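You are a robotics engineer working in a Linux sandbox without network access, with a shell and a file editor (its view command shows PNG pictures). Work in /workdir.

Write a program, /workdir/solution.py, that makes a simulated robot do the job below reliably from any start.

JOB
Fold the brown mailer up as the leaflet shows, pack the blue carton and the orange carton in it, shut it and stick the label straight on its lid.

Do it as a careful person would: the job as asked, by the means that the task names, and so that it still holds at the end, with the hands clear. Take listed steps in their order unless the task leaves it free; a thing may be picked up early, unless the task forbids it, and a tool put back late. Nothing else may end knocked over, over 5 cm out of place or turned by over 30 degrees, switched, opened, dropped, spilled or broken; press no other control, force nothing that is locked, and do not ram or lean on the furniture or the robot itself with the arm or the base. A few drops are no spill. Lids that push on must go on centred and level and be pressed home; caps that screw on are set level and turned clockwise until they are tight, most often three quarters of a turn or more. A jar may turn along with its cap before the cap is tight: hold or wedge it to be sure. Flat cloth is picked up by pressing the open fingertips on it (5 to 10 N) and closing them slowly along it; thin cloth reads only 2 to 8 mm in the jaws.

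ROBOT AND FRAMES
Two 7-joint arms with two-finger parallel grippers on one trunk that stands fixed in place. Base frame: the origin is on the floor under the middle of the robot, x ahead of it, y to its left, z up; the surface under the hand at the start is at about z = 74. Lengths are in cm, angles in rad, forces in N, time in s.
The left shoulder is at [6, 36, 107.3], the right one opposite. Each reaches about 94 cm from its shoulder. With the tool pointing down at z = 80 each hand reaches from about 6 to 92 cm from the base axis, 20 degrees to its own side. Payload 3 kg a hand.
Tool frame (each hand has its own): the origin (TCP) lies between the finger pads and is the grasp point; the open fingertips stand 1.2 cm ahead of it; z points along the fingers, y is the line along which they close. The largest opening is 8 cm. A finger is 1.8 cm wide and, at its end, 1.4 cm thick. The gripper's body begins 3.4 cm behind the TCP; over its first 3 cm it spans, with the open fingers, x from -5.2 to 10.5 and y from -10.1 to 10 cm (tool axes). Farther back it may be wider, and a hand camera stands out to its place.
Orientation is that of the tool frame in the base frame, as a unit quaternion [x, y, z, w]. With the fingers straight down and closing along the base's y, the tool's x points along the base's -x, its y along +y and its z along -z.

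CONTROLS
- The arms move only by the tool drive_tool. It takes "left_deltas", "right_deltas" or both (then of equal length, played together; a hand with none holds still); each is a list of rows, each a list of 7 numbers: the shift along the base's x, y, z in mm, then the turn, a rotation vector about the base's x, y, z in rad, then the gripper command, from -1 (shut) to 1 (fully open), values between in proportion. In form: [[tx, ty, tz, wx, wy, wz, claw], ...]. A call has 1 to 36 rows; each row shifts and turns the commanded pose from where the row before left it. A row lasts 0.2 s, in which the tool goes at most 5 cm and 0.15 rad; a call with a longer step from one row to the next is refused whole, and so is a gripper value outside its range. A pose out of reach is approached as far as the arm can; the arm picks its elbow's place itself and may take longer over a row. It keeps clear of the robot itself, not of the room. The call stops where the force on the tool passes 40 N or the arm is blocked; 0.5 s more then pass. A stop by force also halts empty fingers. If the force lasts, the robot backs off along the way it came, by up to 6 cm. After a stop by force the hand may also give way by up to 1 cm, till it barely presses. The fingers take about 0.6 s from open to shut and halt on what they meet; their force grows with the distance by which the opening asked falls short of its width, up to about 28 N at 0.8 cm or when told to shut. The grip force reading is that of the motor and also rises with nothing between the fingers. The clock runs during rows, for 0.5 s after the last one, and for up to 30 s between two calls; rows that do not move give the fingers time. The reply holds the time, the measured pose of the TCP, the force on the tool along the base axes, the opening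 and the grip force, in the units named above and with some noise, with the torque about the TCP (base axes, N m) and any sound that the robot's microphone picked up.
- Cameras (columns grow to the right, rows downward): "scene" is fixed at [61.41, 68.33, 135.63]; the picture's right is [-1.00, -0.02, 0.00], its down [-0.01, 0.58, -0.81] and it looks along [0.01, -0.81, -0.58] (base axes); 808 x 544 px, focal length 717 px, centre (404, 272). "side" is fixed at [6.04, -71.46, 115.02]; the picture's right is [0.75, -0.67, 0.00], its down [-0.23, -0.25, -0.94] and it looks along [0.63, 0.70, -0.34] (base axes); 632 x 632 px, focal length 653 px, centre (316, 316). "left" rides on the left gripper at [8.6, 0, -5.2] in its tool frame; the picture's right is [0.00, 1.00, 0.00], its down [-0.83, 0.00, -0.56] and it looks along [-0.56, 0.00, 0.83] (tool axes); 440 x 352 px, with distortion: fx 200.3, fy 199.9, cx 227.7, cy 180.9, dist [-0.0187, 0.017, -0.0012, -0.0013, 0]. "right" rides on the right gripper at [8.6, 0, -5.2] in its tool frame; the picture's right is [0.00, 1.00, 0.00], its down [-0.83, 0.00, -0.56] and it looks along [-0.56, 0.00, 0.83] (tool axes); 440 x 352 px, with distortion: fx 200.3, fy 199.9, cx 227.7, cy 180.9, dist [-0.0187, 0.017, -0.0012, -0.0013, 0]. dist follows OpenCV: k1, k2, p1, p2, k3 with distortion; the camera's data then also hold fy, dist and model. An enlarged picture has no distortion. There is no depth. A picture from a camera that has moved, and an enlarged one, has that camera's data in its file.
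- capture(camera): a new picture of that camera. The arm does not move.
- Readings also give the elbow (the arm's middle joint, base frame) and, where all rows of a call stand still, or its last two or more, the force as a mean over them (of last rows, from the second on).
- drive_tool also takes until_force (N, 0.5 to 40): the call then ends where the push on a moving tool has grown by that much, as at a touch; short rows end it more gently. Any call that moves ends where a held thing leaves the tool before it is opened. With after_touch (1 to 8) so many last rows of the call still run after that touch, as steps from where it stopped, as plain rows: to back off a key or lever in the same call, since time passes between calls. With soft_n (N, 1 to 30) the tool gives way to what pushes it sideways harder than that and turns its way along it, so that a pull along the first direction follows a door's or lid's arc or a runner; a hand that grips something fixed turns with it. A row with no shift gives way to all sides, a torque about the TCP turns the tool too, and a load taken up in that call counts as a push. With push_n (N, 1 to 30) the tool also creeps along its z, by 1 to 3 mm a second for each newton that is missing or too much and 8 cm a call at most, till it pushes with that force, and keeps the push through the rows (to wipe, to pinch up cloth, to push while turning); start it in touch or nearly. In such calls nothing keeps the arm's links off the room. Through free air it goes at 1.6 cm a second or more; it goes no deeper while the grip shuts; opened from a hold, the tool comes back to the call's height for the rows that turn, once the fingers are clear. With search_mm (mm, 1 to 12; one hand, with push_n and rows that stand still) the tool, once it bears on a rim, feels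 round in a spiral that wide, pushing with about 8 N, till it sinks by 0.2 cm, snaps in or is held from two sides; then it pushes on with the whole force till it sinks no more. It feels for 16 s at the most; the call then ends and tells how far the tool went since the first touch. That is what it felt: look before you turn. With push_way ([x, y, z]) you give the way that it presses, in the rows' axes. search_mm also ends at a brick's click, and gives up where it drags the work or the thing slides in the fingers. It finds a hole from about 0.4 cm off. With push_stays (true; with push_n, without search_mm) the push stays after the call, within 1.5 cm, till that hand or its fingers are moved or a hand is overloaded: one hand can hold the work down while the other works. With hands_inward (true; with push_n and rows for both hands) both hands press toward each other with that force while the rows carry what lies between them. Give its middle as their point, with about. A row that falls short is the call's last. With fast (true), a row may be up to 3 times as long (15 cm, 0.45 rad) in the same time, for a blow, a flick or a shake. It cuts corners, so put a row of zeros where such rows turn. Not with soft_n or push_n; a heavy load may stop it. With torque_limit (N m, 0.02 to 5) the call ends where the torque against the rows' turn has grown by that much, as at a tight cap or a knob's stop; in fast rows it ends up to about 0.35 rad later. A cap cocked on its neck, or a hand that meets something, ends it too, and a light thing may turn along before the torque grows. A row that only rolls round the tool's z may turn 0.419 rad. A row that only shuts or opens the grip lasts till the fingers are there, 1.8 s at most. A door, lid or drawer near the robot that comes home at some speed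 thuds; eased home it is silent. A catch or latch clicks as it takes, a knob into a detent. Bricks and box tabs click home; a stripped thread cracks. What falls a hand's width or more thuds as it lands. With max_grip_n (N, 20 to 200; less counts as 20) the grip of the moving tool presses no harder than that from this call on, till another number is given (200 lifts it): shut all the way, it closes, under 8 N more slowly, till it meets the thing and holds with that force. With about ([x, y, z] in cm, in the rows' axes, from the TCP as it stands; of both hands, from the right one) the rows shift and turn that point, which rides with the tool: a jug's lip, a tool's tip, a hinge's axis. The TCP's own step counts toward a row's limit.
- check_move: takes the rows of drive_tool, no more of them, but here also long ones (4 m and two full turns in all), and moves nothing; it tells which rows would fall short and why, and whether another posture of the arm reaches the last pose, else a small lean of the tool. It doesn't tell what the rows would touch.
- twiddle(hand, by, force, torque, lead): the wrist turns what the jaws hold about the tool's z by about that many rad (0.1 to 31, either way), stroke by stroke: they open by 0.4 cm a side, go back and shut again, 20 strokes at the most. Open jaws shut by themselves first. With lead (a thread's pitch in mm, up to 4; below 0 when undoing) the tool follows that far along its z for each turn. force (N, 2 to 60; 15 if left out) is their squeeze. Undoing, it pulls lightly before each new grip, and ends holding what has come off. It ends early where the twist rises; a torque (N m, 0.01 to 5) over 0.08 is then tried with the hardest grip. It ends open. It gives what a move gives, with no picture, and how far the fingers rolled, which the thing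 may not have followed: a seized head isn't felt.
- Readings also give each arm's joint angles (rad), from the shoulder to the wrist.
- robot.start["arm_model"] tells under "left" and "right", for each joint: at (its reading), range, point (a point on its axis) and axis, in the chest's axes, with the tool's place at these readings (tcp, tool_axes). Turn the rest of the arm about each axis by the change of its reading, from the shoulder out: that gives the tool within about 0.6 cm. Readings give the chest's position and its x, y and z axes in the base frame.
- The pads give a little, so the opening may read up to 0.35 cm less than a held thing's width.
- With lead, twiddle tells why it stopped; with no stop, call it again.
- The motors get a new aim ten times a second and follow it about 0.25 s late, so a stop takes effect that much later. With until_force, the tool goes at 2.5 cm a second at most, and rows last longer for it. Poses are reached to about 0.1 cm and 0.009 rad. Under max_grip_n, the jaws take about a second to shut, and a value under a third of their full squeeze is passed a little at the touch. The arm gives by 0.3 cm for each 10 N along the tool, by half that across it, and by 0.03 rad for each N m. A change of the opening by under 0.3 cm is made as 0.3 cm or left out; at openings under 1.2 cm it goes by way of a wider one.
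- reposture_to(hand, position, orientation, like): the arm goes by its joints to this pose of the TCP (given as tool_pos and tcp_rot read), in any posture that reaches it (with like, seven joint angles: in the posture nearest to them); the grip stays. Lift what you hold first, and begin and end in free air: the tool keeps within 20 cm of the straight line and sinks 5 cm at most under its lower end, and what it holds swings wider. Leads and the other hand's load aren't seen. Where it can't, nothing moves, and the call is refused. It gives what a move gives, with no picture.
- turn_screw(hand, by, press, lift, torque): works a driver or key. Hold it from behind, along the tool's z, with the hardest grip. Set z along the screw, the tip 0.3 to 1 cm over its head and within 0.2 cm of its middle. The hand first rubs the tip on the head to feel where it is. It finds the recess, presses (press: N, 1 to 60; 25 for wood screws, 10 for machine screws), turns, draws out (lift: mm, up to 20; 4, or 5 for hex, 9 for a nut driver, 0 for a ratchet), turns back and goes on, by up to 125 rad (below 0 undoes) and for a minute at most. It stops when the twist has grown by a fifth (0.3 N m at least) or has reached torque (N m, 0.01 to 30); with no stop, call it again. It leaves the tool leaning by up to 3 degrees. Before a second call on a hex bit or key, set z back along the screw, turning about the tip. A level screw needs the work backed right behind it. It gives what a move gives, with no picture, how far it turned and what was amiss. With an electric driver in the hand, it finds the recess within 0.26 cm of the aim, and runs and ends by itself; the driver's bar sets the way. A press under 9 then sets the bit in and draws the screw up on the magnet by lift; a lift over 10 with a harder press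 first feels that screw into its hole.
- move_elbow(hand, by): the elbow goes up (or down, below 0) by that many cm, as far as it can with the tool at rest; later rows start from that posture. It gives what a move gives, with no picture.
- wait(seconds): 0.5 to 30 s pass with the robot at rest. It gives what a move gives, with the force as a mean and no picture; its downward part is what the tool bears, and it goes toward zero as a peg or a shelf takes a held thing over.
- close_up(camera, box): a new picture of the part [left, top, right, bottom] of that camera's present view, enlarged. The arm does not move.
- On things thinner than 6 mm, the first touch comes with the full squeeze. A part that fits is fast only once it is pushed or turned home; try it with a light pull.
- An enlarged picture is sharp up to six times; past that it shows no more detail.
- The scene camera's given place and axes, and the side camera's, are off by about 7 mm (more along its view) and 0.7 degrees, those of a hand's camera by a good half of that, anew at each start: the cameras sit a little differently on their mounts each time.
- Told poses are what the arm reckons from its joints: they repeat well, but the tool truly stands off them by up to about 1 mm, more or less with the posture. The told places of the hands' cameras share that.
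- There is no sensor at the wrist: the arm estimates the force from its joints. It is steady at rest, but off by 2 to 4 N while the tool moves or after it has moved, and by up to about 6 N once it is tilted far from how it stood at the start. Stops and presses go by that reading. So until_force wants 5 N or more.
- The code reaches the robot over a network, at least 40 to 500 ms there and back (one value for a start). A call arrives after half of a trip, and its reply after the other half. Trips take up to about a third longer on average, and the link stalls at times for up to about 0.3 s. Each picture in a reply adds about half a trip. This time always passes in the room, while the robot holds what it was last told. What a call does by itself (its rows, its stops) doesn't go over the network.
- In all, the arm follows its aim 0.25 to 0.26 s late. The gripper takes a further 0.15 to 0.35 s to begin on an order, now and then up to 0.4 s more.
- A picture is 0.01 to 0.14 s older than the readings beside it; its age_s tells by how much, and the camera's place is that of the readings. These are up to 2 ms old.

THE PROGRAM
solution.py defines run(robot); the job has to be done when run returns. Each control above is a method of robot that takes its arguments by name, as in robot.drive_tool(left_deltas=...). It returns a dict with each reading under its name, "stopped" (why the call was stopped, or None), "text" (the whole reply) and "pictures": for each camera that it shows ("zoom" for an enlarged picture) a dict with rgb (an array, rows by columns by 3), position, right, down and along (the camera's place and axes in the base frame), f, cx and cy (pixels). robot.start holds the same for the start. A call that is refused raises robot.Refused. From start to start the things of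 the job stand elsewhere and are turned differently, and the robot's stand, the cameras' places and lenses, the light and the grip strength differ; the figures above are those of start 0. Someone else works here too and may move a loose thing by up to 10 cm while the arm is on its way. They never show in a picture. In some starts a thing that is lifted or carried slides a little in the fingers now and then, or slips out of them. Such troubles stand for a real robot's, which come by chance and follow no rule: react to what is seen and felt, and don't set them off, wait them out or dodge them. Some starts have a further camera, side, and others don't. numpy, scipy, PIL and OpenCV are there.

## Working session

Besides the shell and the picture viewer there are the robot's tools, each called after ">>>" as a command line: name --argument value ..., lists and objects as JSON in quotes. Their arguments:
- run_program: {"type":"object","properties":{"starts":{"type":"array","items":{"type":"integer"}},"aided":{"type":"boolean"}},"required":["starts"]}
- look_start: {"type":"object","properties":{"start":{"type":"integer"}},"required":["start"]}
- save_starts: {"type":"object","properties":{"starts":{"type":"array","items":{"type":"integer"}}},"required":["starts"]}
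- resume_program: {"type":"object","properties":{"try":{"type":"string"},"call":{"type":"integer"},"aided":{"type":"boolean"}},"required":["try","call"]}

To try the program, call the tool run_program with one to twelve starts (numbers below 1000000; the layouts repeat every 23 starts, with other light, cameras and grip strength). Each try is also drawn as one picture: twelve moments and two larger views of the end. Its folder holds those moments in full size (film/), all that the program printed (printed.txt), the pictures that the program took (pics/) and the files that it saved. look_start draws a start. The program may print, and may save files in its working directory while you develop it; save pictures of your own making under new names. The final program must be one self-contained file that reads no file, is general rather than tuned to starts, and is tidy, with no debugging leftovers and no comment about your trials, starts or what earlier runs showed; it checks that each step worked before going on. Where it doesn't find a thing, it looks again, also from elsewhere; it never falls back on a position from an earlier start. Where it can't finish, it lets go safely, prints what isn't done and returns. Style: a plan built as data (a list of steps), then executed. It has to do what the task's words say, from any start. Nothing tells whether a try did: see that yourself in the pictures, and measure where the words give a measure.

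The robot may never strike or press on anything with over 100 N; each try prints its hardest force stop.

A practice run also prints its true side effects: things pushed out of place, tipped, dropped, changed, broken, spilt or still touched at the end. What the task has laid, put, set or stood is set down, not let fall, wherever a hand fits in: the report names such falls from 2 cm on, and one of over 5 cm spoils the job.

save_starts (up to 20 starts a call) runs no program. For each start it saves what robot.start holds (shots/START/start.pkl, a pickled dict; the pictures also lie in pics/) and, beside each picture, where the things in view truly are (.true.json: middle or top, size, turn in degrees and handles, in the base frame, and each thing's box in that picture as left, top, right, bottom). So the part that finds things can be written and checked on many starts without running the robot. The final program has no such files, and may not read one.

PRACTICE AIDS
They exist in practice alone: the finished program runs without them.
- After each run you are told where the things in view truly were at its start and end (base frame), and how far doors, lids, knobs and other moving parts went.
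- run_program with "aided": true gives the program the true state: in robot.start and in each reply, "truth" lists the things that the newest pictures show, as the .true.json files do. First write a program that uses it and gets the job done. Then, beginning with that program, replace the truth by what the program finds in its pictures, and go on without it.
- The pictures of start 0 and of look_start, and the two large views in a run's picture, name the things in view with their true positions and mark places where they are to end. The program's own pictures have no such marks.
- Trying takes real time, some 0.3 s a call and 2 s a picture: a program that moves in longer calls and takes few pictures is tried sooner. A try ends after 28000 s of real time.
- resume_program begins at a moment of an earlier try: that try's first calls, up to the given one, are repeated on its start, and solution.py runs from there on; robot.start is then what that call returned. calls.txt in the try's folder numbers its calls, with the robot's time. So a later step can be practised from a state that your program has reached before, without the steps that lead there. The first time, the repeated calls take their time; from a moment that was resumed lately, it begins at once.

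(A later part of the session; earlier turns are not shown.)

View /workdir/v/a.png

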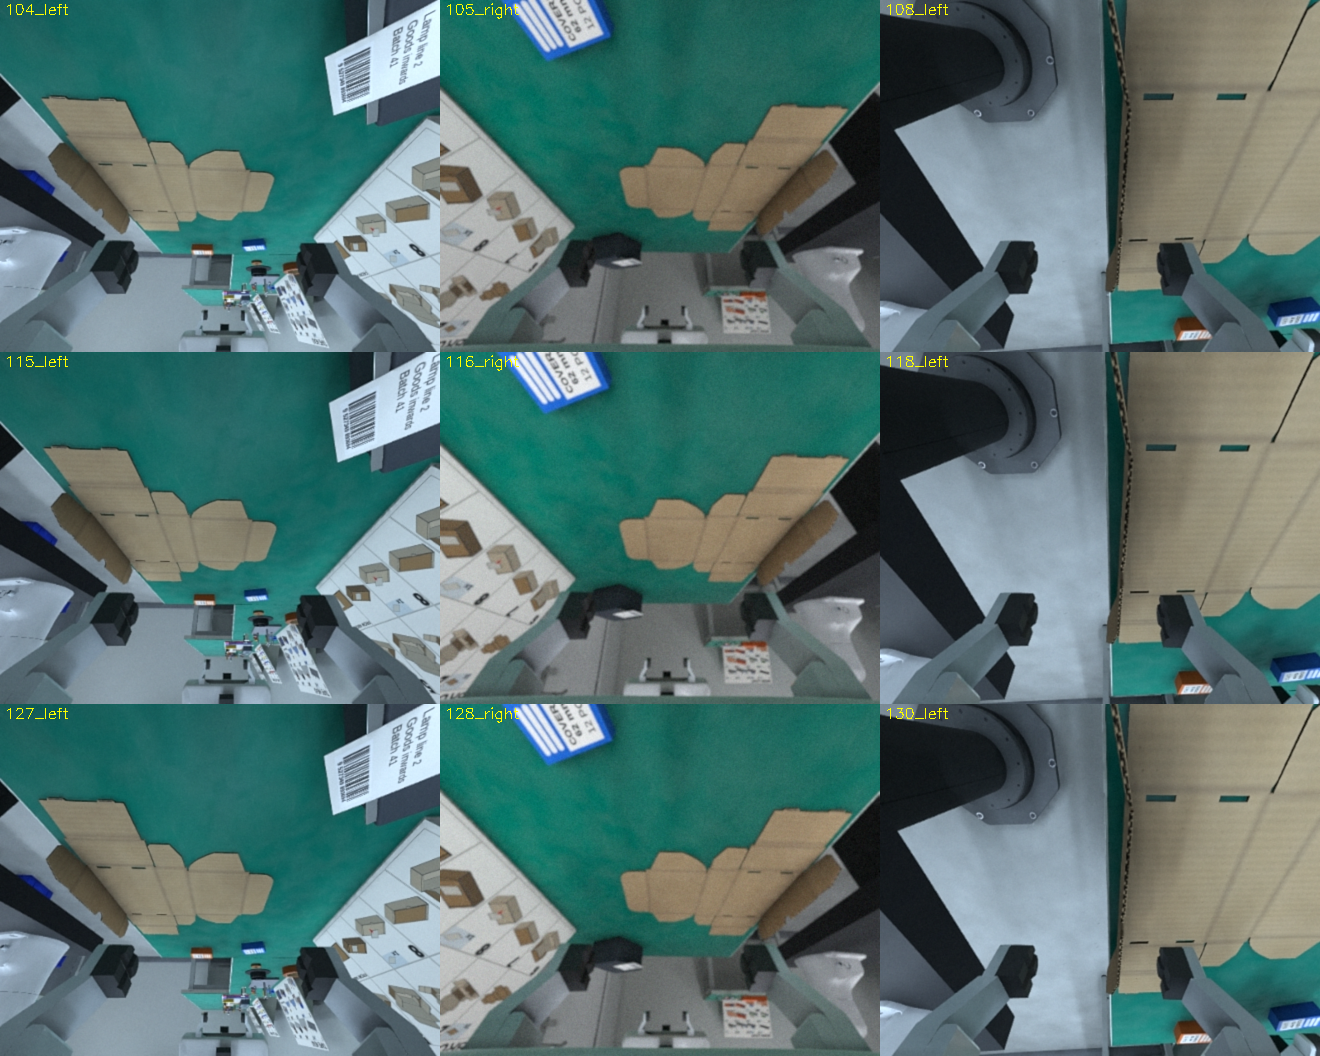

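```bash
cd /workdir; cat t87.py; echo ------; cat src/p3.py; echo -----; cat src/p4.py
```

```text
"""replay the late confirms of final-build runs"""
import sys,glob,json,os,cv2,numpy as np
import sol_100_final as S
def pic(f):
    d=json.load(open(f[:-4]+'.json')); d['rgb']=cv2.imread(f)[...,::-1].copy(); return d
for run in sys.argv[1:]:
    fs=sorted(glob.glob(f'runs/{run}/pics/*.png'))
    fs=[f for f in fs if not os.path.basename(f).startswith('000')]
    cam=lambda f: os.path.basename(f)[4:-4]
    job=S.Job.__new__(S.Job); job.mounts={}
    views=[S.View(cam(f),pic(f)) for f in fs[:9]]
    job.box=S.find_mailer(views[:7],dict(z=74.,yaw=0),180); job.calibrate(views)
    V=lambda f:S.View(cam(f),pic(f),job.mounts[cam(f)])
    state={n:90 for n in S.PANELS if n!='floor'}
    out=[]; box=None
    tail=fs[-int(os.environ.get('N',17)):]
    i=0
    while i<len(tail):
        f=tail[i]; z=pic(f)['position'][2]
        if i+1<len(tail) and cam(f)=='left' and cam(tail[i+1])=='right' and abs(z-pic(tail[i+1])['position'][2])<0.5 and 94<z<97.5:
            vs=[V(f),V(tail[i+1])]
            if box is None or box['lid']<70:
                b=S.find_mailer(vs,dict(state,z=74.,yaw=-90),10) if box is None else box
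                box={**b,**state,'lid':85}
            box,m=S.track_mailer(vs,box,['lid','tuck','left wing','right wing'])
            print(run,os.path.basename(f),'look',{k:round(float(box[k]),1) for k in ('x','y','yaw','lid','tuck')},round(m,2)); i+=2
        else:
            if box:
                b,m=S.fit_mailer([V(f)],box,())
                print(run,os.path.basename(f),'   conf z',z,[round(float(b[k]-box[k]),2) for k in ('x','y','yaw')],round(m,2))
            i+=1
------
# ---------------------------------------------------------------- pictures

COLOURS = {  # ranges of hue, saturation and brightness in a white-balanced picture
    "card": ((20, 55), (0.2, 0.66), (0.08, 1.5)),
    "table": ((135, 190), (0.3, 1.0), (0.08, 1.5)),
    "orange": ((5, 28), (0.58, 1.0), (0.15, 1.5)),
    "blue": ((205, 240), (0.35, 1.0), (0.3, 1.5)),
    "white": ((0, 360), (0.0, 0.16), (0.5, 1.5)),
    "dark": ((0, 360), (0.0, 0.45), (0.0, 0.45)),
}
NEAR = 6.0
EDGE_FRINGE = 0.4  # pixels by which a blurred border seems to lie inside the true one


def sample(image, pixels):
    """The image's values at these pixels, interpolated."""
    flat = np.ascontiguousarray(pixels, np.float32).reshape(-1, pixels.shape[-2], 2)
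    values = cv2.remap(image, flat, None, cv2.INTER_LINEAR, borderMode=cv2.BORDER_REPLICATE)
    return values.reshape(pixels.shape[:-1] + image.shape[2:])


class View:
    """A picture, freed of distortion and colour cast, and the camera that took it."""

    def __init__(self, camera, picture, mount=np.zeros(6)):
        self.camera, self.mount = camera, mount
        self.focal = vec(picture["f"], picture.get("fy", picture["f"]))
        self.centre = vec(picture["cx"], picture["cy"]) - 0.5
        self.position = vec(*picture["position"])
        self.axes = np.array([picture["right"], picture["down"], picture["along"]], float)
        rgb = picture["rgb"].astype(np.float32) / 255
        if "dist" in picture:
            lens = np.vstack([np.c_[np.diag(self.focal), self.centre], Z])
            maps = cv2.initUndistortRectifyMap(lens, vec(*picture["dist"]), None, lens,
                                               rgb.shape[1::-1], cv2.CV_32FC1)
            rgb = cv2.remap(rgb, *maps, cv2.INTER_LINEAR, borderMode=cv2.BORDER_REPLICATE)
        _, saturation, value = cv2.split(cv2.cvtColor(rgb, cv2.COLOR_RGB2HSV))
        greys = rgb[(saturation < 0.2) & (value > 0.25) & (value < 0.95)]
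        if len(greys) > 500:
            rgb = rgb / np.median(greys / greys.mean(1, keepdims=True), 0)
        self.rgb = cv2.GaussianBlur(rgb, (0, 0), 0.6)
        self.hsv = cv2.cvtColor(self.rgb, cv2.COLOR_RGB2HSV)
        self.size = vec(*rgb.shape[1::-1])

    def mask(self, colour):
        low, high = np.array(COLOURS[colour]).T
        return ((self.hsv >= low) & (self.hsv <= high)).all(2)

    def placement(self, error=0):
        """The camera's position and axes, its mount being off by a shift and a turn."""
        mount = self.mount + error
        turn = cv2.Rodrigues(np.radians(mount[3:]))[0]
        return self.position + mount[:3] @ self.axes, turn.T @ self.axes

    def project(self, points, error=0):
        position, axes = self.placement(error)
        local = (points - position) @ axes.T
        return self.centre + self.focal * local[..., :2] / np.maximum(local[..., 2:], NEAR)

    def holds(self, pixels, border=3):
        return ((pixels >= border) & (pixels <= self.size - 1 - border)).all(-1)

    def draw(self, solids):
        mask = np.zeros(self.rgb.shape[:2], np.uint8)
        for corners in solids:
            hull = cv2.convexHull(np.round(self.project(corners) * 16).astype(np.int32))
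            cv2.fillConvexPoly(mask, hull, 1, shift=4)
        return mask

    def render(self, panels):
        """For each pixel, which of these thin solids is the nearest there, counting from 1."""
        position, axes = self.placement()
        numbers, nearest = np.zeros(self.rgb.shape[:2], np.uint8), np.full(self.rgb.shape[:2], 999, np.float32)
        for number, corners in enumerate(panels, 1):
            mask, local = self.draw([corners]), (corners - position) @ axes.T
            left, top, width, height = cv2.boundingRect(mask)
            pixels = np.argwhere(mask[top:top + height, left:left + width]) + [top, left]
            normal = local[len(local) // 2] - local[0]
            facing = (pixels[:, ::-1] - self.centre) / self.focal @ normal[:2] + normal[2]
            depth = np.clip(local.mean(0) @ normal / facing, local[:, 2].min(), local[:, 2].max())
            seen = depth < nearest[tuple(pixels.T)]
            numbers[tuple(pixels[seen].T)], nearest[tuple(pixels[seen].T)] = number, depth[seen]
        return numbers

    def outline(self, solids, error=0):
        """Samples along the solids' common silhouette: corner pairs, shares and normals."""
        drawn = self.draw(solids).astype(np.float32)
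        rows, first = [], 0
        for corners in solids:
            pixels = self.project(corners, error)
            ring = cv2.convexHull(pixels.astype(np.float32), returnPoints=False).ravel()
            for a, b in zip(ring, np.roll(ring, -1)):
                along = pixels[b] - pixels[a]
                length = np.linalg.norm(along)
                if 5 < length < 2000:
                    normal = vec(along[1], -along[0]) / length
                    rows += [(first + a, first + b, share, *normal)
                             for share in steps(2 / length, 1 - 2 / length, 3 / length)]
            first += len(corners)
        rows = np.array(rows).reshape(-1, 5)
        edges = Edges(rows[:, 0].astype(int), rows[:, 1].astype(int), rows[:, 2:3], rows[:, 3:])
        at = edges.pixels(self.project(np.vstack(solids), error))
        outside = at[:, None] + edges.normal[:, None] * vec(2.5, 4.5)[:, None]
        keep = self.holds(at, 5) & (sample(drawn, outside).max(1) < 0.3) if len(at) else []
        return Edges(*(part[keep] for part in edges))


class Edges(namedtuple("Edges", "first second share normal")):
    def pixels(self, corner_pixels):
        return corner_pixels[self.first] * (1 - self.share) + corner_pixels[self.second] * self.share


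def edge_offsets(view, inside, at, normal, reach):
    """How far along each normal the region really ends, or nan where it does not."""
    along = np.arange(-reach, reach + 0.1, 0.5)
    profile = sample(inside, at[:, None] + normal[:, None] * along[:, None])
    ends = (profile[:, :-1] >= 0.5) & (profile[:, 1:] < 0.5)
    distance = np.where(ends, np.abs(along[:-1] + 0.25), np.inf)
    rough = along[distance.argmin(1)] + 0.25
    span = np.arange(-2.75, 2.8, 0.5)
    colours = sample(view.rgb, at[:, None] + normal[:, None] * (rough[:, None] + span)[..., None])
    tint = colours - colours.mean(2, keepdims=True)
    near, far = tint[:, :2].mean(1), tint[:, -2:].mean(1)
    contrast = np.maximum(((near - far) ** 2).sum(1), 1e-6)
    share = ((tint - far[:, None]) * (near - far)[:, None]).sum(2) / contrast[:, None]
    return np.where(ends.any(1), rough + (share.clip(0, 1).mean(1) - 0.5) * 6 + EDGE_FRINGE, np.nan)


def fit_outline(views, regions, solids_of, state, spread, reaches=(8, 5, 3, 2, 2)):
    """Adjust the state until the model's silhouette lies on the regions' borders.

    spread names the free values and how far each may be off; a name (camera, i) is
    one of the six errors of that camera's mount. Returns the new state and the
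    share of the silhouette that was found where the model has it.
    """
    names, prior = list(spread), np.array([state.get(name, 0.0) for name in spread])
    sigma, values, matched = np.array(list(spread.values()), float), prior.copy(), 0.0
    regions = [region.astype(np.float32) for region in regions]

    def error(trial, view):
        return np.array([trial.get((view.camera, i), 0.0) for i in range(6)])

    for reach in reaches:
        trials = [{**state, **dict(zip(names, values + nudge))}
                  for nudge in [0, *np.diag(sigma) * 0.01]]
        solids = [solids_of(trial) for trial in trials]
        slopes, misses = [], []
        for view, region in zip(views, regions):
            edges = view.outline(solids[0], error(trials[0], view))
            if len(edges.first):
                at = np.array([edges.pixels(view.project(np.vstack(corners), error(trial, view)))
                               for trial, corners in zip(trials, solids)])
                slopes.append(((at[1:] - at[0]) * edges.normal).sum(2).T / 0.01)
                misses.append(edge_offsets(view, region, at[0], edges.normal, reach))
        if not misses:
            break
        slopes, misses = np.vstack(slopes), np.concatenate(misses)
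        found = np.isfinite(misses)
        slopes, misses, change = slopes[found], misses[found], np.zeros(len(names))
        for _ in range(4):
            weights = 0.5 / (1 + ((misses - slopes @ change) / (reach / 4)) ** 2) ** 2
            change = np.linalg.solve(slopes.T * weights @ slopes + np.eye(len(names)),
                                     slopes.T * weights @ misses + (prior - values) / sigma)
        values = values + change * sigma
        matched = (np.abs(misses - slopes @ change) < 1.2).sum() / len(found)
    return {**state, **dict(zip(names, values))}, matched


-----

# ---------------------------------------------------------------- finding things

CELL = 0.5
GRID = np.dstack(np.meshgrid(np.arange(25, 115, CELL), np.arange(-70, 60, CELL), indexing="ij"))
STAMP = np.dstack(np.meshgrid(*[np.arange(-48, 48.1, CELL)] * 2, indexing="ij"))


def from_above(views, colour, height):
    """For each cell of a level plane, how many of the views see this colour there."""
    points = np.dstack([GRID, np.full(GRID.shape[:2], height)])
    votes = np.zeros(GRID.shape[:2], np.float32)
    for view in views:
        pixels = view.project(points)
        votes += view.holds(pixels) & (sample(view.mask(colour).astype(np.float32), pixels) > 0.5)
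    return votes


def footprint(solids, grid=GRID):
    mask = np.zeros(grid.shape[:2], np.uint8)
    for corners in solids:
        cells = np.round((corners[:, :2] - grid[0, 0])[:, ::-1] / CELL * 16).astype(np.int32)
        cv2.fillConvexPoly(mask, cv2.convexHull(cells), 1, shift=4)
    return mask > 0


def covered(evidence, solids_of, yaw):
    """For each cell, the sum of the evidence under a shape that stands there."""
    stamp = footprint(solids_of(dict(x=0, y=0, z=0, yaw=yaw)), STAMP)
    margin = min(np.argwhere(stamp).min(), len(stamp) - 1 - np.argwhere(stamp).max())
    stamp = stamp[margin:len(stamp) - margin, margin:len(stamp) - margin].astype(np.float32)
    return cv2.filter2D(evidence.astype(np.float32), -1, stamp, borderType=cv2.BORDER_CONSTANT)


def best_place(layers, yaws, z):
    """The state in which the layers' shapes cover the most of their evidence, and its area."""
    scores = np.array([sum(covered(*layer, yaw) for layer in layers) for yaw in yaws])
    turn, *cell = np.unravel_index(scores.argmax(), scores.shape)
    x, y = GRID[tuple(cell)]
    return dict(x=x, y=y, z=z, yaw=yaws[turn]), scores.max() * CELL ** 2


def value_at(layer, points):
    return sample(layer.astype(np.float32), (points[..., :2] - GRID[0, 0])[..., ::-1] / CELL)


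def closed(mask, size):
    return cv2.morphologyEx(mask.astype(np.uint8), cv2.MORPH_CLOSE, np.ones((size, size))) > 0


def find_table(views, z):
    """The cells of the table top, and the x of its front edge."""
    green = ndimage.binary_opening(from_above(views, "table", z) > 0)
    fronts = GRID[green.argmax(0), 0, 0][green.sum(0) * CELL > 10]
    if len(fronts) * CELL < 30:
        raise Trouble("the table is not in sight")
    edge = np.percentile(fronts, 35) - CELL / 2
    strip = GRID[green & (GRID[..., 0] > edge + 1) & (GRID[..., 0] < edge + 12)]
    right, left = np.percentile(strip[:, 1], [0.5, 99.5])
    return (GRID[..., 0] > edge) & (GRID[..., 1] > right) & (GRID[..., 1] < left), edge


def find_mailer(views, state, swing, within=True):
    """Roughly where the mailer is, folded as in this state and turned by up to swing from it."""
    card, table = (from_above(views, colour, state["z"]).clip(0, 1) for colour in ("card", "table"))
    place, area = best_place([(card * within - table, lambda place: mailer_solids({**state, **place}))],
                             state["yaw"] + steps(-swing, swing, 5), state["z"])
    if area < 90:
        raise Trouble("the mailer is not in sight")
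    return {**state, **place, "yaw": wrap(place["yaw"])}


def likeness(views):
    """The function that scores a mailer's state: card where it has panels, each evenly lit."""
    layers = []
    for view in views:
        card = view.mask("card")
        gain = np.where(ndimage.binary_dilation(card), 1, np.where(view.mask("table"), -1, -0.5))
        layers.append((view, card, gain, np.log(view.hsv[..., 2] + 0.02)))

    def score(state):
        solids, total = mailer_solids(state), 0.0
        for view, card, gain, brightness in layers:
            panels = view.render(solids)
            drawn = panels > 0
            numbers, shades = panels[drawn & card], brightness[drawn & card]
            means = np.bincount(numbers, shades) / np.bincount(numbers).clip(1)
            total += gain[drawn].sum() - (4 * (shades - means[numbers]) ** 2).clip(0, 0.7).sum()
        return total

    return score


def mount_errors(views, hand_error):
    return {(view.camera, i): hand_error * (1 if view.camera in HANDS else 2) for view in views for i in range(6)}


def fit_mailer(views, state, loose, reaches=(12, 8, 5, 3, 2, 2)):
    """The state refined on the mailer's outline, and the share of the outline that matches."""
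    spread = dict(x=1, y=1, yaw=4, **dict.fromkeys(loose, 6)) | mount_errors(views, 0.1)
    fit, match = fit_outline(views, [view.mask("card") for view in views], mailer_solids, state, spread, reaches)
    return {name: fit[name] for name in state}, match


def track_mailer(views, expected, loose):
    """The state that is most like the pictures, where only the pose and the loose folds may differ."""
    score, state = likeness(views), expected

    def merit(trial):
        return score(trial) - sum(min(abs(trial[name] - expected[name]), 40) for name in loose)

    def best(changes):
        return max([state] + [{**state, **change} for change in changes], key=merit)

    def shifts(offsets):
        return [dict(x=state["x"] + x, y=state["y"] + y, yaw=state["yaw"] + 5 * turn) for x, y, turn in offsets]

    state = best([fit_mailer(views, state, loose)[0], *shifts(product(steps(-8, 8, 4), repeat=3))])
    for stride in (1.5, 0.8, 0.4):
        for _ in range(3):
            state = best(shifts(np.vstack([np.eye(3), -np.eye(3)]) * stride))
        state = best([fit_mailer(views, state, loose)[0]])
        for side in HANDS:
            if f"{side} outer" in loose:
                state = best({f"{side} outer": outer, f"{side} top": bend, f"{side} inner": bend}
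                             for outer, bend in product((0, 30, 60, 90), repeat=2))
        for name in loose:
            state = best({name: angle} for angle in np.arange(-30 + 8 * stride, 105, 12))
        state = best([fit_mailer(views, state, loose)[0]])
    return fit_mailer(views, state, loose, (4, 3, 2, 2))


def fit_carton(views, state, spread):
    regions = [closed(~(view.mask("table") | view.mask("card")), 5) for view in views]
    return fit_outline(views, regions, block(*CARTON), state, spread, (10, 6, 4, 3, 3))


def find_carton(views, colour, z, within):
    """Where this carton lies: an island of its size and colour among the given cells."""
    covered_up = from_above(views, "table", z + CARTON[2]) == 0
    tinted = (from_above(views, colour, z + CARTON[2] / 2) > 0) & within
    island = covered_up & within & (ndimage.distance_transform_edt(~tinted) * CELL < 4)
    apron = block(CARTON[0] + 5, CARTON[1] + 5, 0)
    layers = [(island + 0.4 * covered_up, block(*CARTON)), (-0.4 * covered_up, apron)]
    state, area = best_place(layers, range(-90, 90, 10), z)
    if area < 12:
        raise Trouble(f"the {colour} carton is not in sight")
    return fit_carton(views, state, dict(x=1.5, y=1.5, yaw=15))[0]


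def find_packed(views, colour, box):
    """The middle of a carton that lies in the mailer, in the mailer's frame."""
    tinted = closed(from_above(views, colour, box["z"] + CARD + CARTON[2]) > 0, 3)
    floor = footprint(mailer_solids(box)[:1])
    state, _ = best_place([(tinted & floor, block(*CARTON))], [box["yaw"]], box["z"])
    return Frame(**box).local_point(Frame(**state).origin)


def area_seen(views, colour, box, outline, height):
    """How much of this colour shows within a level outline of the mailer's frame, in square cm."""
    cells = footprint([Frame(**box).point(prism(outline, 0, 0))])
    return ((from_above(views, colour, box["z"] + height) > 0) & cells).sum() * CELL ** 2


def feeder_top(label):
    """The top of the feeder on which a label lies, its front end overhanging."""
    return [Frame(**label).point(prism(rectangle(-6, 6, FEEDER_EDGE, 10.45), 0, 0))]


def find_label(views, z, within):
    """Where the label lies on its feeder, searching the given cells."""
    top = z + FEEDER_HEIGHT
    white, dark, green = (from_above(views, c, top) * within for c in ("white", "dark", "table"))
    layers = [(3 * white - dark - green, block(*LABEL, 0)), (dark - 2 * white - green, feeder_top)]
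    state, area = best_place(layers, range(-180, 180, 6), top)
    if area < 40:
        raise Trouble("the label is not in sight")
    return state


def find_label_near(view, label):
    """The exact place of a label that is seen from close by, if it still lies on its feeder."""
    z, near = label["z"] - FEEDER_HEIGHT, np.linalg.norm(GRID - [label["x"], label["y"]], axis=2) < 14
    label, _ = fit_outline([view], [ndimage.binary_fill_holes(view.mask("white"))], block(*LABEL, 0),
                           find_label([view], z, near), dict(x=1, y=1, yaw=6), (14, 8, 5, 3, 3))
    return label if area_seen([view], "white", label, rectangle(-2.5, 2.5, -3.75, 3.75), 0) > 20 else None
```

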